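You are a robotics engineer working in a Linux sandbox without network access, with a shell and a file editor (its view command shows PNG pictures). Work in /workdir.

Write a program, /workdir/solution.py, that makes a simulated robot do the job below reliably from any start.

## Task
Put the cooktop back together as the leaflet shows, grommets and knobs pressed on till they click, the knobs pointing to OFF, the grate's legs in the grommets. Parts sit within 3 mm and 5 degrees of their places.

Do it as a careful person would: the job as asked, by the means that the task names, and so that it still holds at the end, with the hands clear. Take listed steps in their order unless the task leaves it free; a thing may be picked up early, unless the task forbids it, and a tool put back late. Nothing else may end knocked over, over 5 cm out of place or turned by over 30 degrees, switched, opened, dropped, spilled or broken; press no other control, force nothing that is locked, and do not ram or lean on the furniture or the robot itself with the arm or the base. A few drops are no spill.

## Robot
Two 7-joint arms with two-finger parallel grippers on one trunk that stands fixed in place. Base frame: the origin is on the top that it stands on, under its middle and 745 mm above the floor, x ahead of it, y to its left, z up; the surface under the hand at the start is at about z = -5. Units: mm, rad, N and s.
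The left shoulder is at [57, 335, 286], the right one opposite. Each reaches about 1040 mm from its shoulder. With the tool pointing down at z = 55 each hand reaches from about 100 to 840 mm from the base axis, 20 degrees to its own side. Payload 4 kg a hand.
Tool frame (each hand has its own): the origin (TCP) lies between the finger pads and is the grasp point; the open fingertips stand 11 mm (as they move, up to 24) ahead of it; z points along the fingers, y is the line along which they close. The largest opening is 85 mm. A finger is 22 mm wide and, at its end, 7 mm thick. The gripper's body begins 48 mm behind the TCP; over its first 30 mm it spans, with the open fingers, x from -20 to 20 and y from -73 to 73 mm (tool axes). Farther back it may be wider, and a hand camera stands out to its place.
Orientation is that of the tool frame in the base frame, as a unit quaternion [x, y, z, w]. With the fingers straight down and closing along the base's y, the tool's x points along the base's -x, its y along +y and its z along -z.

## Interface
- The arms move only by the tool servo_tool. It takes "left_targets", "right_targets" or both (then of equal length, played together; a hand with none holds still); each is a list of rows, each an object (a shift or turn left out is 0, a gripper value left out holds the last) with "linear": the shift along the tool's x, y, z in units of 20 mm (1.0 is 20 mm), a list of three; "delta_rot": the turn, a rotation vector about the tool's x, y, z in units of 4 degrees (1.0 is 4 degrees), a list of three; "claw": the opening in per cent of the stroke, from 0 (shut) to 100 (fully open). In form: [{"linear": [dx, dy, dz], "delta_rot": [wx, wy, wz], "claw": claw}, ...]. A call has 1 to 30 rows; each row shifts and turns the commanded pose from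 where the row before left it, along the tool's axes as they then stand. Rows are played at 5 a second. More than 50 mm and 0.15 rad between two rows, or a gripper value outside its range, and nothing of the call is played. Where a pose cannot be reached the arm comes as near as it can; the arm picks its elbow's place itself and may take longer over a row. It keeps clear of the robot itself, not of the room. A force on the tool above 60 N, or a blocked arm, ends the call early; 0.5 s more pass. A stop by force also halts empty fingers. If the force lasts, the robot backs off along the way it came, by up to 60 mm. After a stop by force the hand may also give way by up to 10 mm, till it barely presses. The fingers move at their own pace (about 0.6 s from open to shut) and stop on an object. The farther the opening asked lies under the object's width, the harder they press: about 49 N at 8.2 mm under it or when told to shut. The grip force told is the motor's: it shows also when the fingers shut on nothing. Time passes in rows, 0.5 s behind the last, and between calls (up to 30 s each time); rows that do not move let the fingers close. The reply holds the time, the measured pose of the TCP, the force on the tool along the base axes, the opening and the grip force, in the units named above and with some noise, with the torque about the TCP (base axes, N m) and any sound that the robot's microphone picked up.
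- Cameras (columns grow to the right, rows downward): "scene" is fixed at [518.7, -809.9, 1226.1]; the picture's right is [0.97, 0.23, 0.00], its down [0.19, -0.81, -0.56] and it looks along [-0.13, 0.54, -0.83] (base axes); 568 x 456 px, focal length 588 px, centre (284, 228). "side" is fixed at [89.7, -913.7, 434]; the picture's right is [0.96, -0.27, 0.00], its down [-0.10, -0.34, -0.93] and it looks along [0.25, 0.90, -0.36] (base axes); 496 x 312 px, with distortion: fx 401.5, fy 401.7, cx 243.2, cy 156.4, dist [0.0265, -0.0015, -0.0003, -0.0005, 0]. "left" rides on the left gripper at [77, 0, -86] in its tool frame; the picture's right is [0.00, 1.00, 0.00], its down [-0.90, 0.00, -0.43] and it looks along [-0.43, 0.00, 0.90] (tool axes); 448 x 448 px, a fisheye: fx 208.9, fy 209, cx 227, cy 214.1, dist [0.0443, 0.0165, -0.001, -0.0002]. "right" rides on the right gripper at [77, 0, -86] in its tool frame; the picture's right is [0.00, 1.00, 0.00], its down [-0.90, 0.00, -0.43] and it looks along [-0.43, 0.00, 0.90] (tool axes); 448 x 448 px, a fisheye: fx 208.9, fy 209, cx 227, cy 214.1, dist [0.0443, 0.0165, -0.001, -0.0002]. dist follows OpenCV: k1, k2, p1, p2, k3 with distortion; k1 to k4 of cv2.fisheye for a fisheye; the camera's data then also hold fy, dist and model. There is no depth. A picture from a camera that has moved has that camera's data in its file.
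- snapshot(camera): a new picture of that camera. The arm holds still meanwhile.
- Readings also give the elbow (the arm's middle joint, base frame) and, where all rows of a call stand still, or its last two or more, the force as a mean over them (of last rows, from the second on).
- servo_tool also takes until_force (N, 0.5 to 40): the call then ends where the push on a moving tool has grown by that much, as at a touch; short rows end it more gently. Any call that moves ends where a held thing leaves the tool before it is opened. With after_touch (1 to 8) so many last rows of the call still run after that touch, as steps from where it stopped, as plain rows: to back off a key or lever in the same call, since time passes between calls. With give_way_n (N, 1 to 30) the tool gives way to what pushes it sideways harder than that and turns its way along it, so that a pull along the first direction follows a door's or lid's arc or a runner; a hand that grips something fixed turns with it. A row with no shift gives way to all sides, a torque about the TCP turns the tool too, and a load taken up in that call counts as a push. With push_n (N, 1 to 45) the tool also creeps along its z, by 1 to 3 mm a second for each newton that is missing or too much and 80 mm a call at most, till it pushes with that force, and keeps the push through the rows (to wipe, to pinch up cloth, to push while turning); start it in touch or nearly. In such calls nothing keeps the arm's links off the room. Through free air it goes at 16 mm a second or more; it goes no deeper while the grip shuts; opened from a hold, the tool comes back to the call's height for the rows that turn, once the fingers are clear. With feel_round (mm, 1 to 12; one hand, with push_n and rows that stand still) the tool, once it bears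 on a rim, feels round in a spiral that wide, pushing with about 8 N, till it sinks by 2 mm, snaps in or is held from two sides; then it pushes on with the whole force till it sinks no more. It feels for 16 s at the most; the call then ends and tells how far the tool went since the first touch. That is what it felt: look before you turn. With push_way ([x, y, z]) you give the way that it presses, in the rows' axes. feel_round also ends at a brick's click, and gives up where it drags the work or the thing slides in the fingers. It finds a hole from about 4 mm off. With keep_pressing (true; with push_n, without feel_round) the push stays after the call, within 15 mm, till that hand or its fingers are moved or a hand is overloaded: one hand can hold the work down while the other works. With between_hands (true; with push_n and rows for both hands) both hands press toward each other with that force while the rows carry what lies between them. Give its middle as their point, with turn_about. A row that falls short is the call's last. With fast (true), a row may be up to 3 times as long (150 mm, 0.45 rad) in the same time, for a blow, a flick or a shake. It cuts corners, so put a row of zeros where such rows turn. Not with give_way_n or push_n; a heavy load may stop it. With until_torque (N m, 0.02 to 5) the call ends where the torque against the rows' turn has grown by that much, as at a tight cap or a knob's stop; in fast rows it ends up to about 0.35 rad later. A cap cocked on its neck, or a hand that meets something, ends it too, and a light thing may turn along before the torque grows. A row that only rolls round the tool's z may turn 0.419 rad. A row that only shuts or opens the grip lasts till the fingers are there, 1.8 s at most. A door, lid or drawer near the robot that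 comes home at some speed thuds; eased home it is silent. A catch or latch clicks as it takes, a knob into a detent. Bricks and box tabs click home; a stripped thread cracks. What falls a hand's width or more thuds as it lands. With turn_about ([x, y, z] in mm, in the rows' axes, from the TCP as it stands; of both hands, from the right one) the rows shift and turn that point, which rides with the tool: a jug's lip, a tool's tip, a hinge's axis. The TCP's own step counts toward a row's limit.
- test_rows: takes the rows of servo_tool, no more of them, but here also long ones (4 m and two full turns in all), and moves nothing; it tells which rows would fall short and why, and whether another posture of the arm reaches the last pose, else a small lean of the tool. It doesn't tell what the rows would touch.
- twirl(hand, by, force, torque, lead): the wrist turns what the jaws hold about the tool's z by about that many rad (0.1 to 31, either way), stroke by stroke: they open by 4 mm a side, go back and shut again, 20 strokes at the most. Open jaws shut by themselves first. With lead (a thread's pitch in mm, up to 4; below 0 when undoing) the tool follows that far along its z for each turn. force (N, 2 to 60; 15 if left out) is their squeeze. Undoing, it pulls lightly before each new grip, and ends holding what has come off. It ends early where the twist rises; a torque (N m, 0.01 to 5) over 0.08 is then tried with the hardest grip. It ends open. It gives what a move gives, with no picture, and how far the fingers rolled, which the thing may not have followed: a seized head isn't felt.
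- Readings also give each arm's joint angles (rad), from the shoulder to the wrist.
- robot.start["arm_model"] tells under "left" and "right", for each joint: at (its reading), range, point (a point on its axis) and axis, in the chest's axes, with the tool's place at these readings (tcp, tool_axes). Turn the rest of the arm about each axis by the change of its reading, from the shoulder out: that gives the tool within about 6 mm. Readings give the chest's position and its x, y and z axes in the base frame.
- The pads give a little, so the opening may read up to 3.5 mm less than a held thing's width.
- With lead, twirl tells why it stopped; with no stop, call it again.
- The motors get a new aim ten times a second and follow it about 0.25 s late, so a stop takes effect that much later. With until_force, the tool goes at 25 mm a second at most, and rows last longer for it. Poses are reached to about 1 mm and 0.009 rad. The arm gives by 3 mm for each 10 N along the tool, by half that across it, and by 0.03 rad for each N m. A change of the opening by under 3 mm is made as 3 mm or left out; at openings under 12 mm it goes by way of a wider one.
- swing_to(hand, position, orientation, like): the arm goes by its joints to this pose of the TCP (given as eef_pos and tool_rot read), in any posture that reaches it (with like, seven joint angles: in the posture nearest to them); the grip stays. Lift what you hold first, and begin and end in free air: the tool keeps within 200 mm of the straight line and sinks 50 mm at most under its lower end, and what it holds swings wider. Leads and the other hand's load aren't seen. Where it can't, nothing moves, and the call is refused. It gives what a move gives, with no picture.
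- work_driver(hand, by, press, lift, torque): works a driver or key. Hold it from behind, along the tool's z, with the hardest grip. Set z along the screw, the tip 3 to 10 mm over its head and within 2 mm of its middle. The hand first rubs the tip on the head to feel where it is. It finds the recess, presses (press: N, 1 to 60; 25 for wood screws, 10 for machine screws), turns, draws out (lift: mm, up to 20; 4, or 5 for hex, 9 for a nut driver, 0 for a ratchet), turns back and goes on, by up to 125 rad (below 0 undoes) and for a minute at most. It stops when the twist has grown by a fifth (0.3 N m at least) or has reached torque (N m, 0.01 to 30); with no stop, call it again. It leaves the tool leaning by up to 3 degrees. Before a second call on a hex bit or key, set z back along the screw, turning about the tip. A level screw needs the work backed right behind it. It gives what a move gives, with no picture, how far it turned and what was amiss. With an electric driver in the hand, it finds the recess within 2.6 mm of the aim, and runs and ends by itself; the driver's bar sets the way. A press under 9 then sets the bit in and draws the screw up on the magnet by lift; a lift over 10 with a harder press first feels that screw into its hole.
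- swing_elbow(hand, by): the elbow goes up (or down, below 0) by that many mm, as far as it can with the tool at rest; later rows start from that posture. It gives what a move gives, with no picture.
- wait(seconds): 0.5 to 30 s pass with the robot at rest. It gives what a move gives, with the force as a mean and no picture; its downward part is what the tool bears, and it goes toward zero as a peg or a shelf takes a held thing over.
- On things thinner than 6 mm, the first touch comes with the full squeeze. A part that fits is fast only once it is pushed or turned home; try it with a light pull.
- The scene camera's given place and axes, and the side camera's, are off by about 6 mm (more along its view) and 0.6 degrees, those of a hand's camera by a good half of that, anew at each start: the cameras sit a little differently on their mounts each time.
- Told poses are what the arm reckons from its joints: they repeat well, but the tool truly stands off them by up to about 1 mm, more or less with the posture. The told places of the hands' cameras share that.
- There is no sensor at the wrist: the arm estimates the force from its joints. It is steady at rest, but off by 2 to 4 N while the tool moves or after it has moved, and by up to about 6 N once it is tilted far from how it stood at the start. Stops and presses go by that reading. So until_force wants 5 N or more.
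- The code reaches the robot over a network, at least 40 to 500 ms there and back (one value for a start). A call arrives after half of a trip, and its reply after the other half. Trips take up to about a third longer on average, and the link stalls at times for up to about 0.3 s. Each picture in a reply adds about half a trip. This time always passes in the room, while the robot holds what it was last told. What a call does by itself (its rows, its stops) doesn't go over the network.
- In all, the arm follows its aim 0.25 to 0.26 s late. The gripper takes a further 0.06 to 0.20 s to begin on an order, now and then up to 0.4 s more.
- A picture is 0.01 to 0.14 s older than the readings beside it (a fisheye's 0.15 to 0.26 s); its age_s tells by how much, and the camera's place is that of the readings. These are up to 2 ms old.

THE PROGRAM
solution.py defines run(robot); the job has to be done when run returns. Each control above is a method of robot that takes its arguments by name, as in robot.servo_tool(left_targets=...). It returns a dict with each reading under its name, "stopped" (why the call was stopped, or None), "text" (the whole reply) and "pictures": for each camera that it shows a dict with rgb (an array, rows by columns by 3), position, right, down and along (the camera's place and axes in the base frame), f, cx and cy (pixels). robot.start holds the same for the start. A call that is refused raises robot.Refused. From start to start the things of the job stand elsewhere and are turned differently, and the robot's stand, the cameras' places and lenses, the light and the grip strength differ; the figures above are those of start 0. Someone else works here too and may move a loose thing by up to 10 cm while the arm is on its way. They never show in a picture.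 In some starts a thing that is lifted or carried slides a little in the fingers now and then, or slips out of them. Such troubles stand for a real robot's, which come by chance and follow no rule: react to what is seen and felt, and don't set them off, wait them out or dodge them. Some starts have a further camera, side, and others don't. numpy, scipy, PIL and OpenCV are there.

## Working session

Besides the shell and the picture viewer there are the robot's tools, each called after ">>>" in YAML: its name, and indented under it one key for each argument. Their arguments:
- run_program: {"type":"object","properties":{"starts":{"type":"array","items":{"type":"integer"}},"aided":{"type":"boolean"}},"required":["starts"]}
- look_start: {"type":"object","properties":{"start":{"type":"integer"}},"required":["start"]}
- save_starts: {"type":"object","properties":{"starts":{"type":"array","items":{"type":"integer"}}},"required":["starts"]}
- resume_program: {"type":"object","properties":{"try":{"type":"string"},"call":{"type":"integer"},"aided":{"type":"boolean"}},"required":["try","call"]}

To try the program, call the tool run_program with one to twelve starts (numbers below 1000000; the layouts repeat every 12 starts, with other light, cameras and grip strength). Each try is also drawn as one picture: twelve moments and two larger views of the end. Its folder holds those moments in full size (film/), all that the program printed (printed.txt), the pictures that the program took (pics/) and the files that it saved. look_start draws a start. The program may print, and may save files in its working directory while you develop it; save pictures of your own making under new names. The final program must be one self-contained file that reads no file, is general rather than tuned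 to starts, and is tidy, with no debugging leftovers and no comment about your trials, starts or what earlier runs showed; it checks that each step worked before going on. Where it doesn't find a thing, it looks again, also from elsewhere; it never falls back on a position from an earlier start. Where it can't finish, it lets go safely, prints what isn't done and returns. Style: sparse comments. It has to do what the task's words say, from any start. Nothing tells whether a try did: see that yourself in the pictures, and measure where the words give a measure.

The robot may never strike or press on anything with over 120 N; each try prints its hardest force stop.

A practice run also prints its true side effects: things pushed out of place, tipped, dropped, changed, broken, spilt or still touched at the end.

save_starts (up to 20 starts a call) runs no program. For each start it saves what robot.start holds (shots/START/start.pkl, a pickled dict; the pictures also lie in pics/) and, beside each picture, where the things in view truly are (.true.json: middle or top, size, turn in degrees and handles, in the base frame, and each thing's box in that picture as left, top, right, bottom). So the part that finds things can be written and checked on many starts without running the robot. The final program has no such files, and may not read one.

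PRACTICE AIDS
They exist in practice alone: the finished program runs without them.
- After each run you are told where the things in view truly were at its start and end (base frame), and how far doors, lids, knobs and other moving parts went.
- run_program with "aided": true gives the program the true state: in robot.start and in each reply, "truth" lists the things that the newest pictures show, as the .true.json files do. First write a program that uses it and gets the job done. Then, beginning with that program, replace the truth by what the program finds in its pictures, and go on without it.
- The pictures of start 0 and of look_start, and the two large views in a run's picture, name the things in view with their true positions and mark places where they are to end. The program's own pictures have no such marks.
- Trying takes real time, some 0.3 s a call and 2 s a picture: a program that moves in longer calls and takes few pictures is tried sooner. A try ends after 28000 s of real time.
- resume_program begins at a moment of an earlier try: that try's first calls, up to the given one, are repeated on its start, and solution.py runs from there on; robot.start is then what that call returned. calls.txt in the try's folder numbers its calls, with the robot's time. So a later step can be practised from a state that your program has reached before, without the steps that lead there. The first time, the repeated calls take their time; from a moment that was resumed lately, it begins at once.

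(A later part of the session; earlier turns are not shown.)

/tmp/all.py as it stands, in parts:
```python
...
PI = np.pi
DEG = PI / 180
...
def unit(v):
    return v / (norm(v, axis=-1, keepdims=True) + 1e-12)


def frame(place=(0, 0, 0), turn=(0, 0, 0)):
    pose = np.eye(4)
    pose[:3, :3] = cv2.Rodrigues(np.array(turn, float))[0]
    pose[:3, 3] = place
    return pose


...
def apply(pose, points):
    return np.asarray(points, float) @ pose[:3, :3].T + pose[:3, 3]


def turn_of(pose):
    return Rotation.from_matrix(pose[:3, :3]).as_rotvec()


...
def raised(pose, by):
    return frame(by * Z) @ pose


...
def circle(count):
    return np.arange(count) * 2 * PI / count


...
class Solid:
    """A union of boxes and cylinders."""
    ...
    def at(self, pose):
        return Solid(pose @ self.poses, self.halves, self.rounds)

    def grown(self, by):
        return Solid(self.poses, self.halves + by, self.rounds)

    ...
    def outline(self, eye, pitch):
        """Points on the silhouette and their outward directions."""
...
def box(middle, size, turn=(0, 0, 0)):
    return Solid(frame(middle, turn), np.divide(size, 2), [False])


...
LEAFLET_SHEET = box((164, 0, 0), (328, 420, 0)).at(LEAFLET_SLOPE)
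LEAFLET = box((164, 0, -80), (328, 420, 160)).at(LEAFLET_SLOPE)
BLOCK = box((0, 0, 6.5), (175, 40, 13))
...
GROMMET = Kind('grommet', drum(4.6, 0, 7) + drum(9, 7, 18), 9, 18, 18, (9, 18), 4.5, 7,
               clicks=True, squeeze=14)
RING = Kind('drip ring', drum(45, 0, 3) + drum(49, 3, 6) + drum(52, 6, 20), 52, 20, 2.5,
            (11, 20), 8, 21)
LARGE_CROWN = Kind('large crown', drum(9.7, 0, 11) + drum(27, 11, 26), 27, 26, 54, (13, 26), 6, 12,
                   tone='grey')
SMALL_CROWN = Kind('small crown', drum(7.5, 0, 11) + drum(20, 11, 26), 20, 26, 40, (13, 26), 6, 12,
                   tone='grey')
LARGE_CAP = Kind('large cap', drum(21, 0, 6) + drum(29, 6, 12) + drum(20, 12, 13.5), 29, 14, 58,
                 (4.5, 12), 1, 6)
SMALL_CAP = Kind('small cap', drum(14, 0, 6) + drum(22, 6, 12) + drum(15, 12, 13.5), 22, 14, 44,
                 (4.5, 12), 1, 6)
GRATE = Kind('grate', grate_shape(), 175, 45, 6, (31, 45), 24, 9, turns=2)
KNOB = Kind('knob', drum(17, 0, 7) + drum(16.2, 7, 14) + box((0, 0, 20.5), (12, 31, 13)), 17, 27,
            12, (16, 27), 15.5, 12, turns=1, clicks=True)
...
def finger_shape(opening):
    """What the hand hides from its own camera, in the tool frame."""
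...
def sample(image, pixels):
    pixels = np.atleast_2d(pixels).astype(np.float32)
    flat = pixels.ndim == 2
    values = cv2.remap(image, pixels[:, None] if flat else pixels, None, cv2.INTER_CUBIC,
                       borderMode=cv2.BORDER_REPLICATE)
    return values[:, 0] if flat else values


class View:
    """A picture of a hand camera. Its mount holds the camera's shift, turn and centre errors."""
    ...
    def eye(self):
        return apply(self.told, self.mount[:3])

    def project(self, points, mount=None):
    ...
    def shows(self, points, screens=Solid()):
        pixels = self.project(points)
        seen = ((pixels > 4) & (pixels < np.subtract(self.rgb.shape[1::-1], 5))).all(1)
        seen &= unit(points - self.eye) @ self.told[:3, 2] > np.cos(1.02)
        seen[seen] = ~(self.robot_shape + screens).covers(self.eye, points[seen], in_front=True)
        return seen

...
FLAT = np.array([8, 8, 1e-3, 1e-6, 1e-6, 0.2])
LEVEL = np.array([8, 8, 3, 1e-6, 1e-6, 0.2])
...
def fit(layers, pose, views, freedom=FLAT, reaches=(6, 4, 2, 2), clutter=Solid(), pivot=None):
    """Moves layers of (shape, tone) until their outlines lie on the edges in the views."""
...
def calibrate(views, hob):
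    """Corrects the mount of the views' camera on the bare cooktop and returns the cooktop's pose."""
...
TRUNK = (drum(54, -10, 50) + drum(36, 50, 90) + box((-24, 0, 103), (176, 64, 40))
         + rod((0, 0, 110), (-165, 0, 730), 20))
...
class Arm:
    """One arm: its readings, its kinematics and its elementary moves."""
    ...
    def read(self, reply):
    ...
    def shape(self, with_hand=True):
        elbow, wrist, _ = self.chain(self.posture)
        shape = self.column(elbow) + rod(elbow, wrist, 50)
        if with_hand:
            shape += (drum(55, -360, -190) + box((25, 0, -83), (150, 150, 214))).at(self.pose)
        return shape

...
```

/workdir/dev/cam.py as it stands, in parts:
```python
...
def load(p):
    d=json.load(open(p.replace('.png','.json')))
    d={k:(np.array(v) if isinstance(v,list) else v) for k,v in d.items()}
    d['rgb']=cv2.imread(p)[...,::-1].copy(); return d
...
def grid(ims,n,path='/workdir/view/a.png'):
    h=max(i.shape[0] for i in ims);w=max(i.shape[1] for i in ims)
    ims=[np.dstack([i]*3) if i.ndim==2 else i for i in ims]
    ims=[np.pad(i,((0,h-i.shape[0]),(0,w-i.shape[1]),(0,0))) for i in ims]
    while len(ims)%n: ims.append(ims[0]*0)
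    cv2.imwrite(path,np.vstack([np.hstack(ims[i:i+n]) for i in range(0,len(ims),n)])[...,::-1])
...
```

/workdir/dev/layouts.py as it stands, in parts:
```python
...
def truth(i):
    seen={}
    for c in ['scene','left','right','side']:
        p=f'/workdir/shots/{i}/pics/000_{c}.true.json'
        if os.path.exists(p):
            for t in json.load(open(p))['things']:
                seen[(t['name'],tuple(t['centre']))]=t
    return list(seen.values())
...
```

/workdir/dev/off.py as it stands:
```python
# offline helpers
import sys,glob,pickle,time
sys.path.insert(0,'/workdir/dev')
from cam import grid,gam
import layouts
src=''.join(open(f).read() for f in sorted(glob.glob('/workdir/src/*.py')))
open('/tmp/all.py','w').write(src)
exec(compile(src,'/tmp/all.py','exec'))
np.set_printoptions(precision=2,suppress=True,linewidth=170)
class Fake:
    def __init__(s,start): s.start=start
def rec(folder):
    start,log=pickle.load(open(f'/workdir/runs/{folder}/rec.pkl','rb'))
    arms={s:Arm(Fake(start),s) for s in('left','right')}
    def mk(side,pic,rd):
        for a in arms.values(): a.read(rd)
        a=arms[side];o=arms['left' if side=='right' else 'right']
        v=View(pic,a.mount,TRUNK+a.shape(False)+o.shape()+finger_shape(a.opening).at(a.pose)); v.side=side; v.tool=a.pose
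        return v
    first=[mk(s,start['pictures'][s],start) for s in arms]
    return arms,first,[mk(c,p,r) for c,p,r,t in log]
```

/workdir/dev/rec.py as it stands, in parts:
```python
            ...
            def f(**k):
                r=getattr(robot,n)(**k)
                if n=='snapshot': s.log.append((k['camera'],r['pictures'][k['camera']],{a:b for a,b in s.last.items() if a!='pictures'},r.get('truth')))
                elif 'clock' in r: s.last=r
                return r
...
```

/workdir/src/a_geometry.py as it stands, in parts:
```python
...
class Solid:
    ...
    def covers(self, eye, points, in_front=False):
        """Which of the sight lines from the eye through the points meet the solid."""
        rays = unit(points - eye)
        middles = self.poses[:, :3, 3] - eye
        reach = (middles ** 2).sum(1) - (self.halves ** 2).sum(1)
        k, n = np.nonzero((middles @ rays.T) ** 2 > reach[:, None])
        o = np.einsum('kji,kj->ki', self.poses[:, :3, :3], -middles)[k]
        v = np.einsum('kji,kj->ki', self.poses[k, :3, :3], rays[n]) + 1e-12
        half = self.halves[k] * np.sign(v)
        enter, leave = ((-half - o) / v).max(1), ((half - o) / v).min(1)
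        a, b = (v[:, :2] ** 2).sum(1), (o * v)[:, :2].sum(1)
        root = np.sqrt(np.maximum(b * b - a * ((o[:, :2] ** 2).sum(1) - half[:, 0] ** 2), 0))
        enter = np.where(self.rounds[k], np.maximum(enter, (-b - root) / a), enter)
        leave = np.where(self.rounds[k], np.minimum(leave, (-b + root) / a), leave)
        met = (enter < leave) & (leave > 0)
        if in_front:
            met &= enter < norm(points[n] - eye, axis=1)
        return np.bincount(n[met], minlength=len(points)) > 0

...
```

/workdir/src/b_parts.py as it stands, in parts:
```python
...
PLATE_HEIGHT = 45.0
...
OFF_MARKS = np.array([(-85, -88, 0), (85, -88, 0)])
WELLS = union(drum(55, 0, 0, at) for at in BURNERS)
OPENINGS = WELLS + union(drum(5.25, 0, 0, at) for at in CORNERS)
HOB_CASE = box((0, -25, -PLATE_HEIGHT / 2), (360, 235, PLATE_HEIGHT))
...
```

```bash
cd /workdir && cat > dev/t.py <<'E'
from off import *
import os
for n in sorted(int(d) for d in os.listdir('/workdir/shots')):
    if n<14 and n!=11: continue
    T=layouts.truth(n); s=pickle.load(open(f'/workdir/shots/{n}/start.pkl','rb'))
    print(n,n%12,[(t['centre'],t['yaw']) for t in T if t['name']=='cooktop'],np.round(s['left_eef_pos']),np.round(s['right_eef_pos']),s['arm_model']['left']['point'][0],[(t['name'],t['tilt']) for t in T if t['tilt']])
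E
cd dev && python t.py
```

```text
11 11 [([872.0, -295.0, -141.0], -177.0)] [532. 113. 152.] [ 554. -509.  167.] [60.0, 330.0, -128.3] []
17 5 [([311.0, 10.0, 29.0], -94.0)] [446. 114. 256.] [ 464. -282.  357.] [60.0, 330.0, -128.3] [('grate grommet', 94)]
20 8 [([337.0, -38.0, 19.0], -79.0)] [441. 128. 256.] [ 478. -258.  303.] [60.0, 330.0, -128.3] []
23 11 [([352.0, 74.0, 22.0], -87.0)] [466. 281. 297.] [ 446. -114.  315.] [60.0, 330.0, -128.3] []
29 5 [([311.0, 10.0, 25.0], -94.0)] [438. 141. 352.] [ 488. -240.  268.] [60.0, 330.0, -128.3] [('grate grommet', 94)]
35 11 [([352.0, 74.0, 27.0], -87.0)] [444. 313. 349.] [ 362. -103.  345.] [60.0, 330.0, -128.3] []
47 11 [([872.0, -295.0, -142.0], -177.0)] [534.  98. 149.] [ 514. -360.  140.] [60.0, 330.0, -128.3] []
59 11 [([352.0, 74.0, 23.0], -87.0)] [468. 278. 274.] [ 431. -160.  271.] [60.0, 330.0, -128.3] []
71 11 [([352.0, 74.0, 25.0], -87.0)] [412. 205. 336.] [ 509. -190.  250.] [60.0, 330.0, -128.3] []
83 11 [([352.0, 74.0, 23.0], -87.0)] [546. 362. 280.] [ 439. -138.  292.] [60.0, 330.0, -128.3] []
95 11 [([352.0, 74.0, 20.0], -87.0)] [400. 227. 314.] [368. -78. 322.] [60.0, 330.0, -128.3] []
107 11 [([872.0, -295.0, -141.0], -177.0)] [458.  38. 144.] [ 565. -498.  136.] [60.0, 330.0, -128.3] []
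1211 11 [([352.0, 74.0, 23.0], -87.0)] [469. 273. 353.] [366. -85. 334.] [60.0, 330.0, -128.3] []
500001 9 [([255.0, 124.0, 20.0], -179.0)] [467. 408. 251.] [376.  -9. 289.] [60.0, 330.0, -128.3] []
500002 10 [([325.0, 117.0, 20.0], -87.0)] [472. 270. 268.] [372. -59. 325.] [60.0, 330.0, -128.3] []
500003 11 [([352.0, 74.0, 27.0], -87.0)] [403. 222. 322.] [ 440. -135.  254.] [60.0, 330.0, -128.3] []
500004 0 [([307.0, 27.0, 19.0], -86.0)] [428. 170. 330.] [ 494. -224.  286.] [60.0, 330.0, -128.3] []
500005 1 [([344.0, 13.0, 24.0], -86.0)] [427. 171. 320.] [ 430. -163.  351.] [60.0, 330.0, -128.3] []
500006 2 [([284.0, 86.0, 20.0], -178.0)] [452. 424. 313.] [368. -77. 345.] [60.0, 330.0, -128.3] []
500007 3 [([346.0, 219.0, 25.0], -96.0)] [400. 483. 342.] [372.  54. 343.] [60.0, 330.0, -128.3] []
500008 4 [([344.0, 133.0, 28.0], -100.0)] [436. 452. 329.] [375.  32. 298.] [60.0, 330.0, -128.3] []
500009 5 [([311.0, 10.0, 19.0], -94.0)] [432. 157. 262.] [ 491. -233.  258.] [60.0, 330.0, -128.3] [('grate grommet', 94)]
500010 6 [([250.0, 18.0, 28.0], -3.0)] [398. 230. 363.] [ 431. -159.  299.] [60.0, 330.0, -128.3] []
500011 7 [([343.0, 169.0, 28.0], -96.0)] [445. 460. 315.] [375.  31. 255.] [60.0, 330.0, -128.3] []
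500012 8 [([337.0, -38.0, 28.0], -79.0)] [360. 111. 361.] [ 432. -158.  306.] [60.0, 330.0, -128.3] []
999995 11 [([352.0, 74.0, 20.0], -87.0)] [515. 358. 293.] [364. -98. 347.] [60.0, 330.0, -128.3] []
999999 3 [([346.0, 219.0, 19.0], -96.0)] [421. 583. 321.] [376.  17. 344.] [60.0, 330.0, -128.3] []
```

```bash
cd /workdir && cat > dev/t.py <<'E'
from off import *
for t in layouts.truth(11): print(t['name'],t['centre'],t['yaw'],t['foot_top_z'])
print([len(layouts.truth(n)) for n in (11,47,107)])
ims=[]
for n in (11,47,107):
    s=pickle.load(open(f'/workdir/shots/{n}/start.pkl','rb'))
    print(s['left_joint angles'],s['right_joint angles'],s['chest position'],s['left_tool_rot'])
    ims+=[s['pictures'][k]['rgb'] for k in('scene','left','right')]
grid(ims,3)
E
cd dev && python t.py
```

```text
cooktop [872.0, -295.0, -141.0] -177.0 [-170.0, -112.0]
drip ring [457.0, -168.0, -160.0] -178.0 [-170.0, -150.0]
large burner crown [589.0, -56.0, -157.0] -82.0 [-170.0, -144.0]
large burner cap [724.0, -119.0, -163.0] 110.0 [-170.0, -156.0]
drip ring [530.0, -336.0, -160.0] 140.0 [-170.0, -150.0]
small burner crown [585.0, -479.0, -157.0] 99.0 [-170.0, -144.0]
small burner cap [557.0, -543.0, -163.0] -1.0 [-170.0, -156.0]
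pan grate [1322.0, -388.0, -148.0] -160.0 [-170.0, -125.0]
gas knob [899.0, -68.0, -157.0] -100.0 [-170.0, -143.0]
gas knob [838.0, -74.0, -157.0] -141.0 [-170.0, -143.0]
grate grommet [998.0, -4.0, -161.0] 152.0 [-170.0, -152.0]
grate grommet [1087.0, -184.0, -161.0] 90.0 [-170.0, -152.0]
grate grommet [1161.0, -166.0, -161.0] -112.0 [-170.0, -152.0]
grate grommet [1149.0, -557.0, -161.0] 29.0 [-170.0, -152.0]
leaflet [857.0, -540.0, -38.0] -176.0 [-170.0, 95.0]
[15, 15, 15]
[0.105, 0.712, -0.564, 1.464, 0.407, 1.082, 2.393] [0.037, 0.696, 0.674, 1.447, -0.45, 1.155, -2.436] [0.2, 0.0, 285.7] [0.001, 1.0, 0.0, 0.0]
[0.194, 0.71, -0.454, 1.435, 0.332, 1.073, 2.429] [0.557, 0.698, 1.002, 1.759, -0.668, 1.066, -2.457] [-0.0, -0.0, 285.7] [-0.001, 1.0, 0.0, 0.0]
[0.464, 0.616, -0.262, 1.581, 0.183, 0.969, 2.358] [0.063, 0.752, 0.682, 1.468, -0.506, 1.1, -2.423] [0.1, 0.0, 285.8] [0.001, 1.0, 0.0, 0.0]
```

View /workdir/view/a.png

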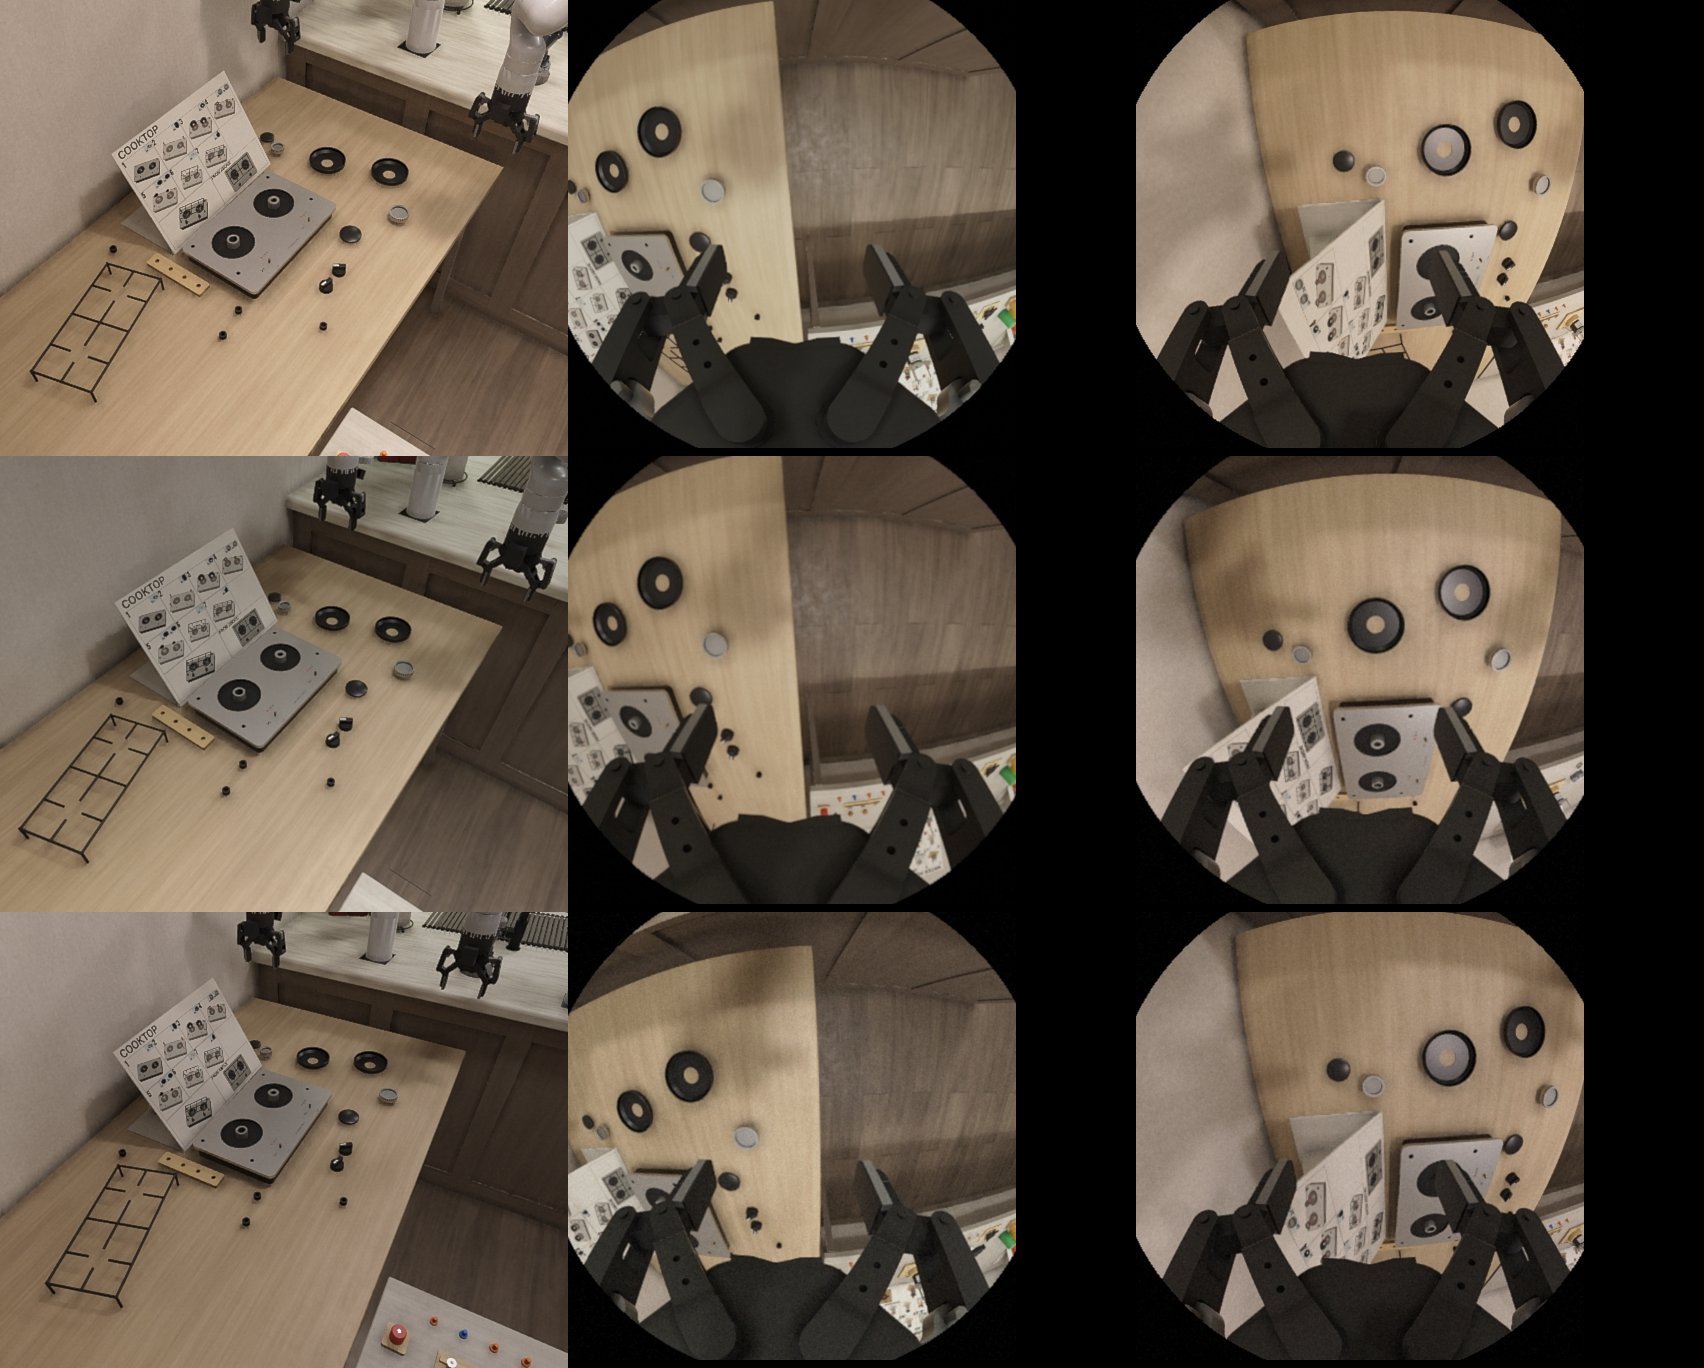

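```bash
cd /workdir && cat > src/d_finding.py <<'E'
# ---------------------------------------------------------------- finding things

def median_of_seen(stack):
    stack = np.sort(stack, axis=0)
    count = np.isfinite(stack).sum(0, keepdims=True)
    return sum(np.take_along_axis(stack, i, 0)[0] for i in ((count - 1) // 2, count // 2)) / 2


class Map:
    """The edges that the views agree on in a level plane, as complex gradients."""

    def __init__(self, views, middle, size, screens=Solid(), pitch=2.5):
        self.pitch, self.shape = pitch, [int(side / pitch / 6) * 6 for side in size]
        self.corner = np.array(middle) - np.r_[self.shape, 0] * pitch / 2
        points = self.corner + pitch * np.dstack([*np.indices(self.shape), np.zeros(self.shape)])
        coarse, stack = points[1::3, 1::3], []
        for view in views:
            seen = view.shows(coarse.reshape(-1, 3), screens).reshape(coarse.shape[:2])
            seen &= unit(view.eye - coarse)[..., 2] > 0.55
            if seen.any():
                seen = np.kron(seen, np.ones((3, 3), bool))
                tones = sample(np.dstack([view.tones['dark'], view.tones['grey']]),
                               view.project(points))
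                tones[..., 0] = 0.6 * np.log(np.maximum(tones[..., 0], 0) + 0.08)
                tones -= np.percentile(tones[seen], 65, axis=0)
                stack.append(np.where(seen[..., None], tones, np.nan))
        tones = median_of_seen(np.array(stack or [np.zeros((*self.shape, 2))]))
        slopes = [cv2.GaussianBlur(np.nan_to_num(np.gradient(tones, axis=i)), (0, 0), 1.0)
                  for i in (0, 1)]
        slopes = slopes[0] + 1j * slopes[1]
        slopes /= np.abs(slopes) + 0.05
        dark, grey = (np.fft.fft2(slopes[..., i]) for i in (0, 1))
        self.spectra = {'dark': dark, 'bright': -dark, 'grey': grey, 'warm': -grey}

    def search(self, layers, yaws, count=1, apart=12.0):
        """The poses in the plane at which layers of (shape, tone) match best."""
        outlines = [(*shape.outline(3000 * Z, 3), tone) for shape, tone in layers]
        best, best_yaw = np.zeros(self.shape), np.zeros(self.shape)
        for yaw in yaws:
            spectrum = 0
            for points, outward, tone in outlines:
                cells = np.round(apply(frame(turn=yaw * Z), points)[:, :2] / self.pitch).astype(int)
                kernel = np.zeros(self.shape, complex)
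                np.add.at(kernel, tuple((cells % self.shape).T),
                          outward @ (1, 1j, 0) * np.exp(1j * yaw) / len(points))
                spectrum = spectrum + self.spectra[tone] * np.fft.fft2(kernel).conj()
            score = np.fft.ifft2(spectrum).real / len(layers)
            best_yaw[score > best] = yaw
            best = np.maximum(best, score)
        poses = []
        while len(poses) < count and best.max() > 0.1:
            i, j = np.unravel_index(best.argmax(), best.shape)
            poses.append(frame(self.corner + self.pitch * np.array([i, j, 0]), best_yaw[i, j] * Z))
            self.last = getattr(self, 'last', []) + [best.max()]
            cv2.circle(best, (int(j), int(i)), int(apart / self.pitch), 0, -1)
        return poses


def best_of(fits, least=0.0):
    return max((f for f in fits if f.score > least), key=lambda f: f.score, default=None)


def find_hob(views):
    plane = Map(views, (*WORK_MIDDLE, PLATE_HEIGHT - 5), WORK_SIZE, pitch=5)
    guesses = plane.search([(WELLS, 'dark'), (HOB_CASE, 'grey')], circle(72), count=3, apart=30)
    found = best_of((fit([(OPENINGS, 'dark')], guess, views, LEVEL, (8, 6, 4, 3))
                     for guess in guesses), 0.12)
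    if not found:
        return None

    def redness(pose):
        marks = apply(pose, (OFF_MARKS[:, None] + np.mgrid[-6:7:2, -6:7:2, :1].T.reshape(-1, 3))
                      .reshape(-1, 3))
        colours = [sample(v.rgb, v.project(marks))[v.shows(marks)] for v in views]
        return sum((c @ (1, -2, 1)).max(initial=0) for c in colours)
    print('red', redness(found.pose), redness(found.pose @ frame(turn=PI * Z)), found.score, plane.last)
    return max((found.pose, found.pose @ frame(turn=PI * Z)), key=redness)


E
cat >> src/b_parts.py <<'E'
WORK_MIDDLE, WORK_SIZE = (400, 130), (960, 1620)
E
cat > dev/t.py <<'E'
from off import *
import os
for n in sorted(int(d) for d in os.listdir('/workdir/shots')):
    T=layouts.truth(n); s=pickle.load(open(f'/workdir/shots/{n}/start.pkl','rb'))
    arms={k:Arm(Fake(s),k) for k in('left','right')}
    views=[View(s['pictures'][k],a.mount,TRUNK+a.shape(False)+arms['left' if k=='right' else 'right'].shape()+finger_shape(a.opening).at(a.pose)) for k,a in arms.items()]
    t0=time.time()
    import io,contextlib
    b=io.StringIO()
    with contextlib.redirect_stdout(b): h=find_hob(views)
    t=[t for t in T if t['name']=='cooktop'][0]
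    import re
    print(n,re.sub(r'(\.\d\d)\d+',r'\1',b.getvalue().strip()).replace('np.float64',''),None if h is None else (apply(h,(0,-25,-45))-(*t['centre'][:2],t['foot_top_z'][0]),round((turn_of(h)[2]/DEG-t['yaw']+180)%360-180,1)),round(time.time()-t0,1))
E
cd dev && python t.py
```

```text
0  None 0.2
1  None 0.2
2  None 0.2
3  None 0.2
4  None 0.2
5  None 0.2
6  None 0.2
7  None 0.2
8  None 0.2
9  None 0.2
10  None 0.2
11  None 0.2
12  None 0.2
13  None 0.2
17  None 0.2
20  None 0.2
23  None 0.2
29  None 0.2
35  None 0.2
47  None 0.1
59  None 0.2
71  None 0.2
83  None 0.2
95  None 0.2
107  None 0.2
1211  None 0.2
500001  None 0.2
500002  None 0.2
500003  None 0.2
500004  None 0.2
500005  None 0.2
500006  None 0.2
500007  None 0.2
500008  None 0.2
500009  None 0.2
500010  None 0.2
500011  None 0.2
500012  None 0.2
999995  None 0.2
999999  None 0.2
```

```bash
cd /workdir && sed -i 's/half = self.halves\[k\] \* np.sign(v)/half = (self.halves[k] + 0.005) * np.sign(v)/' src/a_geometry.py && cd dev && python t.py
```

```text
0 red 72.67 6.50 0.81 [(0.69), (0.34), (0.33)] (array([-0.82,  1.19, -9.78]), np.float64(-0.5)) 0.2
1 red 52.13 15.96 0.78 [(0.75), (0.40), (0.37)] (array([-0.61, -4.29, -4.56]), np.float64(-1.0)) 0.2
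2 red 93.48 7.46 0.82 [(0.54), (0.36), (0.33)] (array([ 1.76, -3.08,  0.36]), np.float64(-0.3)) 0.2
3 red 98.19 19.04 0.57 [(0.76), (0.37), (0.37)] (array([ 1.91, -1.6 , -1.38]), np.float64(0.0)) 0.2
4 red 56.30 4.44 0.94 [(0.75), (0.38), (0.35)] (array([ 3.29, -0.1 , -3.13]), np.float64(-0.3)) 0.2
5 red 79.50 8.19 0.70 [(0.75), (0.38), (0.37)] (array([-2.14, -3.37,  4.89]), np.float64(0.6)) 0.2
6 red 72.81 15.15 0.64 [(0.67), (0.39), (0.31)] (array([-3.23, -2.99,  2.53]), np.float64(-0.2)) 0.2
7 red 77.76 5.19 0.64 [(0.74), (0.37), (0.37)] (array([ 2.38,  0.27, -4.01]), np.float64(-0.7)) 0.2
8 red 57.56 14.30 0.53 [(0.72), (0.35), (0.34)] (array([-0.83,  0.12,  0.54]), np.float64(-0.4)) 0.2
9 red 75.06 11.44 0.94 [(0.45), (0.36), (0.29)] (array([-6.24, -0.66,  5.6 ]), np.float64(-0.4)) 0.2
10 red 86.54 21.17 0.78 [(0.71), (0.37), (0.33)] (array([ 1.67, -2.92, -3.97]), np.float64(-0.6)) 0.2
11 red 4.32 1.53 0.15 [(0.16), (0.16), (0.15)] (array([-246.13, -224.2 ,  181.45]), np.float64(96.8)) 0.2
12 red 85.02 19.65 0.77 [(0.74), (0.37), (0.35)] (array([-2.65, -0.06, -5.57]), np.float64(-0.3)) 0.2
13 red 78.08 6.05 0.81 [(0.68), (0.35), (0.35)] (array([-2.18, -0.46, -3.37]), np.float64(-0.6)) 0.2
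17 red 65.07 13.19 0.53 [(0.69), (0.35), (0.35)] (array([ 4.87, -4.4 , -2.55]), np.float64(-0.4)) 0.2
20 red 105.44 17.02 0.77 [(0.76), (0.36), (0.35)] (array([-1.12, -1.45,  2.47]), np.float64(0.3)) 0.2
23 red 102.15 21.63 0.59 [(0.69), (0.38), (0.36)] (array([-0.03, -5.77, -8.7 ]), np.float64(-0.1)) 0.2
29 red 75.91 14.93 0.68 [(0.75), (0.35), (0.35)] (array([ 1.14, -5.99, -3.82]), np.float64(0.6)) 0.2
35 red 76.71 13.01 0.81 [(0.70), (0.37), (0.35)] (array([-0.34, -2.85,  7.23]), np.float64(0.6)) 0.2
47 red 6.76 10.0 0.14 [(0.17), (0.16), (0.15)] (array([-291.35,  -16.29,  153.9 ]), np.float64(-12.8)) 0.2
59 red 90.57 11.81 0.51 [(0.72), (0.37), (0.35)] (array([ 0.18, -4.  , -5.09]), np.float64(0.9)) 0.2
71 red 86.68 1.43 0.90 [(0.76), (0.40), (0.37)] (array([-1.88,  2.  , -1.62]), np.float64(0.2)) 0.2
83 red 54.65 6.71 0.87 [(0.73), (0.38), (0.36)] (array([ 0.44, -0.66,  1.66]), np.float64(0.1)) 0.2
95 red 103.84 8.44 0.64 [(0.72), (0.38), (0.37)] (array([-4.36, -6.75,  6.69]), np.float64(0.0)) 0.2
107 red 6.45 6.00 0.19 [(0.16), (0.16), (0.15)] (array([-317.93, -115.37,  166.34]), np.float64(139.2)) 0.2
1211 red 51.57 6.95 0.60 [(0.73), (0.36), (0.35)] (array([-6.35, -1.46, -0.09]), np.float64(0.2)) 0.2
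500001 red 91.63 8.20 0.67 [(0.58), (0.38), (0.32)] (array([ 5.13, -0.94, -8.7 ]), np.float64(-0.4)) 0.2
500002 red 60.78 7.65 0.38 [(0.71), (0.34), (0.34)] (array([-1.12, -3.31, -3.08]), np.float64(-2.1)) 0.2
500003 red 105.55 26.59 0.63 [(0.67), (0.39), (0.34)] (array([-3.76, -0.96, 11.45]), np.float64(0.2)) 0.2
500004 red 84.83 14.20 0.86 [(0.76), (0.37), (0.36)] (array([-4.29, -0.48,  0.5 ]), np.float64(-0.0)) 0.2
500005 red 83.94 3.37 0.85 [(0.76), (0.42), (0.37)] (array([-2.92, -3.12, -0.2 ]), np.float64(-0.6)) 0.2
500006 red 76.41 14.07 0.84 [(0.71), (0.37), (0.35)] (array([ 2.16, -2.62, -0.2 ]), np.float64(0.0)) 0.2
500007 red 84.57 17.09 0.84 [(0.76), (0.38), (0.38)] (array([-5.15, -0.96,  1.1 ]), np.float64(-0.3)) 0.2
500008 red 85.85 12.02 0.79 [(0.77), (0.41), (0.34)] (array([ 2.23, -4.64, -7.78]), np.float64(-0.3)) 0.2
500009 red 118.31 24.70 0.74 [(0.65), (0.34), (0.33)] (array([-3.87, -2.8 , -7.7 ]), np.float64(-0.0)) 0.2
500010 red 75.42 13.16 0.68 [(0.65), (0.39), (0.31)] (array([-0.88, -0.62, -0.67]), np.float64(-0.3)) 0.2
500011 red 100.85 10.76 0.78 [(0.75), (0.39), (0.37)] (array([ 0.55, -3.26, -6.29]), np.float64(-0.2)) 0.2
500012 red 77.55 12.90 0.82 [(0.73), (0.36), (0.36)] (array([-2.02,  1.23,  7.1 ]), np.float64(0.1)) 0.2
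999995 red 79.46 13.31 0.71 [(0.74), (0.37), (0.36)] (array([-0.86, -2.16, -0.16]), np.float64(0.6)) 0.2
999999 red 79.54 5.19 0.90 [(0.71), (0.38), (0.36)] (array([-3.22, -4.33, -4.57]), np.float64(-0.5)) 0.2
```

```bash
cd /workdir && python - <<'E'
import re
s=open('src/d_finding.py').read()
s=re.sub(r"    print\('red'.*\n","\n",s)
s=s.replace("for guess in guesses), 0.12)","for guess in guesses), 0.28)")
open('src/d_finding.py','w').write(s)
E
cat > dev/t.py <<'E'
from off import *
TABLE=box((-350,600,0),(700,1200,0))
out={}
for n in list(range(11))+[23]:
    arms,first,views=rec(f'010_start{n}')
    T=layouts.truth(n);tr=lambda k:[t for t in T if t['name']==k]
    hob=find_hob(first); t0=time.time()
    H={}
    for side in arms:
        vs=[v for v in first+views if v.side==side and norm(v.eye[:2]-hob[:2,3])<330]
        H[side]=calibrate(vs,hob)
        t=tr('cooktop')[0]
        print(n,side,len(vs),arms[side].mount*[1,1,1,57.3,57.3,57.3,1,1],apply(H[side],(0,-25,-45))-(*t['centre'][:2],t['foot_top_z'][0]),round(fit([(OPENINGS,'dark')],H[side],vs,reaches=()).score,2))
    hob=H['left'];z=hob[2,3]-45;V=first+views
    m=Map(V,(*WORK_MIDDLE,z),WORK_SIZE,HOB_CASE.at(hob),5)
    tb=m.search([(TABLE,'warm'),(TABLE,'bright')],np.arange(-20,20,.5)*DEG)[0]
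    lf=m.search([(box((20,0,0),(40,420,0)),'grey')],np.arange(-25,25,1.5)*DEG,3,30)
    fs=[fit([(LEAFLET_SHEET,'grey')],g,V,FLAT,(10,6,4,3),clutter=HOB_CASE.at(hob)) for g in lf]
    f=best_of(fs);t=tr('leaflet')[0]
    print('   table',tb[:2,3],round(turn_of(tb)[2]/DEG,1),'leaf',np.array([f.score for f in fs]),apply(inv(f.pose),t['centre']),round(turn_of(f.pose)[2]/DEG-t['yaw'],1),np.array(m.last),round(time.time()-t0,1))
    out[n]=({s:a.mount for s,a in arms.items()},hob,tb,f.pose)
pickle.dump(out,open('/tmp/cal.pkl','wb'))
E
cd dev && python t.py
```

```text
0 left 6 [-4.2   2.16 -7.8  -0.27  0.1  -0.25 -0.74 -0.4 ] [0.82 0.29 0.49] 0.98
0 right 6 [ 2.5   2.77 -7.11  0.15 -0.16 -0.16  0.1  -0.78] [-0.13 -0.12 -0.38] 0.98
   table [ 755. -565.] 3.5 leaf [0.52 0.48 0.52] [ 95.27   4.74 132.51] 90.4 [0.18 0.38 0.31 0.3 ] 1.0
1 left 6 [-0.49 -0.11 -0.08  0.05  0.1  -0.25 -1.23 -0.09] [ 0.47 -0.55 -0.19] 0.98
1 right 6 [ 0.16  2.25 -5.04 -0.45  0.19  0.21 -1.26 -0.49] [ 0.61 -0.19  0.09] 0.98
   table [ 790. -575.] 3.5 leaf [0.5 0.5 0.5] [ 94.27   4.66 133.19] 89.6 [0.21 0.37 0.31 0.31] 1.0
2 left 7 [ 4.06  2.79 -3.88 -0.31 -0.11  0.41 -0.91  0.15] [ 0.89  0.33 -0.06] 0.98
2 right 6 [ 3.54 -3.37  1.25 -0.08  0.27 -0.2   0.13 -0.34] [0.46 0.09 0.1 ] 0.98
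   table [ 740. -495.] 1.0 leaf [0.5 0.5 0.5] [ 94.49  -1.75 133.06] 90.3 [0.21 0.37 0.32 0.31] 1.0
3 left 8 [-4.68 -1.8   0.21 -0.48  0.15 -0.1  -0.72 -0.21] [ 0.18 -0.34  0.57] 0.98
3 right 3 [ 1.97 -2.43 -0.25 -0.14  0.1   0.04 -0.49 -0.01] [1.12 0.23 1.51] 0.95
   table [ 745. -385.] 0.5 leaf [0.52 0.48 0.52] [ 94.89   2.48 132.43] 90.3 [0.19 0.38 0.32 0.31] 1.0
4 left 7 [-2.31  2.25 -2.75  0.37  0.05  0.44 -0.51  0.37] [ 0.    0.09 -0.86] 0.92
4 right 5 [ 0.78 -0.36 -3.8   0.32  0.07  0.06  0.76 -0.02] [-0.32  0.3  -1.39] 0.98
   table [ 695. -475.] -5.5 leaf [0.63 0.61 0.48] [ 94.82   2.61 133.86] 90.2 [0.18 0.36 0.3  0.3 ] 1.0
5 left 6 [ 0.94 -1.64  0.32 -0.02  0.23  0.41 -0.13 -1.19] [-1.46 -0.42  1.03] 0.98
5 right 6 [-4.67  2.51 -0.82 -0.03  0.22  0.23 -0.38 -0.25] [-1.45  0.31  0.25] 0.98
   table [ 695. -625.] -3.0 leaf [0.21 0.01 0.03] [-145.33 -740.4   131.97] 89.3 [0.19 0.38 0.37 0.37] 0.9
6 left 7 [ 0.05  0.85  1.42  0.19  0.01  0.26 -0.58  0.27] [ 0.21  0.01 -0.31] 0.98
6 right 6 [ 2.61 -1.6   8.42 -0.2   0.29  0.14 -0.04 -0.24] [ 0.57  0.25 -0.71] 0.97
   table [ 735. -545.] -1.5 leaf [0.51 0.   0.02] [ 95.29   2.12 132.3 ] 89.6 [0.19 0.36 0.36 0.35] 1.0
7 left 8 [-0.52 -3.83 -3.74  0.13 -0.3  -0.03 -0.91 -0.37] [ 0.2   0.37 -0.34] 0.95
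7 right 3 [ 0.93 -0.38 -2.15 -0.12 -0.13  0.16  0.24  0.01] [ 0.4  -0.44 -0.6 ] 0.99
   table [ 680. -485.] -6.5 leaf [0.55 0.55 0.56] [ 94.87   2.58 132.33] 90.2 [0.18 0.38 0.32 0.32] 1.0
8 left 6 [ 1.01  0.62 -3.65  0.18 -0.2   0.09 -1.02 -0.31] [ 0.52 -0.31 -0.19] 0.94
8 right 6 [ 0.34  0.91  4.71 -0.09  0.18 -0.07 -0.02  0.32] [ 0.29  0.41 -0.28] 0.98
   table [ 790. -590.] 6.5 leaf [0.48 0.46 0.48] [ 95.05   4.08 133.19] 90.4 [0.18 0.38 0.33 0.31] 1.0
9 left 6 [ 1.51  1.48  3.88 -0.19  0.1  -0.15 -0.88 -0.52] [ 0.14  0.27 -0.74] 0.95
9 right 5 [-2.2   1.83  7.76 -0.08  0.23  0.12 -0.17 -0.54] [-0.23 -0.38 -1.05] 0.98
   table [ 750. -490.] -0.5 leaf [0.48 0.48 0.46] [ 94.78   1.2  132.73] 90.6 [0.21 0.38 0.35 0.32] 1.0
10 left 8 [-1.24  0.76  3.37 -0.17 -0.24  0.26 -0.13  0.71] [ 1.13 -0.4  -1.25] 0.94
10 right 6 [ 0.81  0.3  -0.11  0.14  0.48 -0.32 -0.4  -0.52] [ 0.78 -0.47 -1.16] 0.98
   table [ 760. -480.] 2.5 leaf [0.52 0.52 0.5 ] [ 94.35  -0.55 133.25] 89.5 [0.21 0.36 0.32 0.3 ] 1.0
23 left 7 [-3.25 -0.49 -0.19  0.14  0.04 -0.1  -0.61 -1.18] [-0.48 -0.33  0.33] 0.97
23 right 6 [ 3.96 -2.32 -2.2   0.08  0.38  0.21 -0.84 -1.12] [-0.62 -0.32 -0.74] 0.98
   table [ 795. -525.] 4.0 leaf [0.46 0.41 0.34] [ 95.97   1.28 131.67] 90.5 [0.18 0.39 0.34 0.32] 1.0
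```

```bash
cd /workdir && cat > dev/t.py <<'E'
from off import *
cal=pickle.load(open('/tmp/cal.pkl','rb'))
ROOM=box((100,600,500),(200,3000,1600))+box((-500,-340,0),(1400,600,340))
OFF=box((95,600,0),(200,3000,0))+box((-500,-295,0),(1400,600,0))+box((-1090,600,0),(600,3000,0))
NAMES={'grate grommet':GROMMET,'drip ring':RING,'large burner crown':LARGE_CROWN,'small burner crown':SMALL_CROWN,'large burner cap':LARGE_CAP,'small burner cap':SMALL_CAP,'gas knob':KNOB,'pan grate':GRATE}
for n in list(range(11))+[23]:
    arms,first,views=rec(f'010_start{n}')
    T=layouts.truth(n);tr=lambda k:[t for t in T if t['name']==k]
    mounts,hob,tb,_=cal[n]
    for s in arms: arms[s].mount[:]=mounts[s]
    z=hob[2,3]-45;V=first+views;t0=time.time()
    scr=HOB_CASE.at(hob).grown(2)+OFF.grown(14).at(tb)
    m=Map(V,(*WORK_MIDDLE,z),WORK_SIZE,scr,5)
    lf=m.search([(box((20,0,0),(40,420,0)),'grey')],np.arange(-25,25,1.5)*DEG,3,30)
    leaf=best_of([fit([(LEAFLET_SHEET,'grey')],g,V,FLAT,(10,6,4,3),clutter=HOB_CASE.at(hob)) for g in lf])
    scr+=LEAFLET.at(leaf.pose).grown(3)
    m=Map(V,(*WORK_MIDDLE,z+42),WORK_SIZE,scr)
    gs=m.search([(GRATE.shape.at(frame(-42*Z)),'dark')],np.arange(0,180,2.5)*DEG,2,20)
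    g=best_of(fit([(GRATE.shape,'dark')],raised(p,-42),V,FLAT,(3,2,2)) for p in gs);t=tr('pan grate')[0]
    print(n,'leaf',round(leaf.score,2),apply(inv(leaf.pose),tr('leaflet')[0]['centre']),'grate',np.array(m.last),round(g.score,2),g.pose[:2,3]-t['centre'][:2],round((turn_of(g.pose)[2]/DEG-t['yaw']+90)%180-90,1),round(time.time()-t0,1),end=' ')
    m=Map(V,(*WORK_MIDDLE,z+12),WORK_SIZE,scr)
    bs=m.search([(BLOCK,'bright'),(BLOCK,'warm')],np.arange(0,180,5)*DEG,3,20)
    bf=[fit([(BLOCK,'bright')],raised(p,-12),V,FLAT,(3,2,2)) for p in bs];t=tr('grommet block')[0]
    print('block',np.array(m.last),np.array([b.score for b in bf]),bf[0].pose[:2,3]-t['centre'][:2],round(time.time()-t0,1))
    for name,k in NAMES.items():
        if k is GRATE: continue
        m.last=[]
        ps=m.search([(k.shape,k.tone)],[0],len(tr(name))+4,k.radius*1.2)
        o=''
        for p,sc in zip(ps,m.last):
            f=best_of((fit([(k.shape,k.tone)],raised(p,-12)@frame(turn=y*Z),[v for v in V if unit(v.eye-p[:3,3])[2]>.6],FLAT,(4,2,2),clutter=HOB_CASE.at(hob)+LEAFLET.at(leaf.pose)) for y in ([0,1,2] if k is KNOB else [0])),-1)
            near=min(T,key=lambda t:norm(f.pose[:2,3]-t['centre'][:2]));d=norm(f.pose[:2,3]-near['centre'][:2])
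            o+=f" {'*' if near['name']==name and d<8 else near['name'][-4:] if d<60 else ''}{sc*100:.0f}/{f.score*100:.0f}"+(f'({d:.1f})' if near['name']==name and d<8 else '')
        if n in(0,5,8,7): print('     ',k.name,o)
    print(round(time.time()-t0,1))
E
cd dev && python t.py
```

```text
0 leaf 0.52 [ 95.27   4.74 132.51] grate [0.71 0.37] 0.91 [-0.78  0.17] 0.3 2.8 block [0.32 0.26 0.26] [0.53 0.35 0.36] [ 0.12 -0.39] 4.2
      grommet  *79/92(0.8) *77/94(0.5) *76/86(0.1) *70/83(0.9) *54/94(0.5) 54/54 *53/94(0.5) 53/34
      drip ring  *72/79(0.6) *69/74(0.8) 36/76 mmet31/26 24/28 23/24
      large crown   cap68/43 *67/67(0.6) rown37/18  cap36/22 ring30/13
      small crown   cap65/45 rown64/35 knob52/18 knob49/26 rown47/44
      large cap  *73/86(0.5)  cap46/38 rown40/27 knob40/24 knob37/25
      small cap  *73/91(1.6) knob69/42 knob68/42  cap51/33 rown39/38
      knob  *71/70(1.6) *67/72(1.9)  cap58/47 mmet49/36 48/37 rown48/42
9.4
1 leaf 0.5 [ 94.27   4.66 133.19] grate [0.57 0.31] 0.93 [ 0.64 -0.93] 0.3 2.7 block [0.34 0.3  0.29] [0.51 0.37 0.31] [ 1.1  -1.29] 4.0
8.6
2 leaf 0.5 [ 94.49  -1.75 133.06] grate [0.71 0.36] 0.93 [0.36 0.07] -0.2 2.9 block [0.25 0.22 0.21] [0.56 0.15 0.41] [ 0.71 -0.66] 4.4
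10.2
3 leaf 0.52 [ 94.89   2.48 132.43] grate [0.65 0.35] 0.88 [0.24 0.18] -0.5 2.8 block [0.34 0.3  0.27] [0.5  0.37 0.32] [ 0.43 -0.57] 4.2
8.8
4 leaf 0.63 [ 94.82   2.61 133.86] grate [0.56 0.29] 0.91 [-0.11  0.49] -0.4 2.9 block [0.24 0.21 0.21] [0.41 0.3  0.32] [0.29 0.06] 4.5
9.9
5 leaf 0.5 [ 96.8    0.6  131.97] grate [0.71 0.37] 0.92 [-0.74 -0.97] 0.1 2.7 block [0.34 0.33 0.32] [0.14 0.16 0.16] [-195.75 -587.18] 4.0
      grommet  *80/93(1.4) *79/94(1.5) *75/73(2.1) *74/95(1.4) *59/95(1.4) 56/38 knob53/24 knob52/38
      drip ring  *66/73(2.0) *64/65(1.5) 35/75 29/27 23/28 22/27
      large crown   cap69/48 *68/68(1.6)  cap40/24 rown37/15 30/44
      small crown   cap67/49 *65/68(0.1) rown50/45 knob46/22  cap45/41
      large cap  *70/84(0.3)  cap46/42 rown38/23 knob36/39 knob34/24
      small cap  *74/87(1.5) knob63/36 knob60/48 ring41/24 40/43
      knob  *68/80(1.2) *65/78(0.3)  cap54/44 mmet52/24 48/24 mmet48/30
8.6
6 leaf 0.52 [ 95.26   2.64 132.3 ] grate [0.67 0.35] 0.92 [-0.27 -0.18] 0.2 2.5 block [0.27 0.23 0.23] [0.49 0.14 0.35] [-0.18 -1.13] 3.7
8.2
7 leaf 0.56 [ 94.87   2.58 132.33] grate [0.6 0.3] 0.91 [0.35 0.54] -0.1 2.5 block [0.25 0.21 0.2 ] [0.46 0.36 0.34] [0.24 0.26] 3.7
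      grommet  *78/96(1.2) *77/98(0.6) *76/93(0.3) *76/88(0.5) knob64/34 knob55/36 knob49/36 ring47/28
      drip ring  *71/79(0.4) *70/81(0.9) 34/66 28/29 23/32  cap23/13
      large crown   cap64/34 *62/70(0.3) rown34/22 31/44 30/35
      small crown   cap62/41 *60/65(0.3)  cap51/41 rown45/36 knob45/24
      large cap  *73/92(0.9)  cap40/35 ring35/17 knob30/23 knob29/26
      small cap  *72/91(0.5) knob61/39 knob60/40  cap52/40 ring43/25
      knob  *70/83(0.9) *69/79(1.2)  cap61/46 mmet49/32  cap46/41 ring43/32
8.2
8 leaf 0.48 [ 95.05   4.08 133.19] grate [0.56 0.3 ] 0.92 [ 0.26 -0.41] -0.1 2.5 block [0.3  0.27 0.24] [0.44 0.32 0.12] [ 0.09 -0.63] 3.8
      grommet  *79/66(1.3) *78/94(0.2) *78/94(0.1) *72/96(0.4) knob56/36 knob55/35 ring53/29 knob52/43
      drip ring  *67/80(0.6) *59/69(1.4) 39/72 27/35 27/33  cap24/15
      large crown   cap70/46 *64/67(0.2) rown35/20  cap34/19 32/39
      small crown   cap68/47 *66/67(0.9) knob49/20 knob48/21 rown46/41
      large cap  *73/91(0.6)  cap47/33 knob36/22 35/66 34/47
      small cap  *72/90(0.5) knob63/33 knob60/38  cap43/28 rown39/47
      knob  *74/81(1.1) *64/85(1.6)  cap58/40 mmet47/24 mmet47/24 47/37
8.6
9 leaf 0.48 [ 94.78   1.2  132.73] grate [0.65 0.33] 0.94 [ 0.54 -0.36] 0.5 2.6 block [0.28 0.24 0.23] [0.47 0.38 0.35] [0.16 0.28] 3.9
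9.0
10 leaf 0.52 [ 94.35  -0.55 133.25] grate [0.61 0.32] 0.91 [0.82 0.07] 0.1 2.5 block [0.27 0.23 0.23] [0.48 0.36 0.16] [ 1.08 -1.04] 3.7
8.3
23 leaf 0.46 [ 95.97   1.28 131.67] grate [0.67 0.35] 0.91 [-0.01  0.48] -0.3 2.5 block [0.38 0.33 0.33] [0.5  0.37 0.29] [ 0.04 -0.37] 3.8
8.2
```

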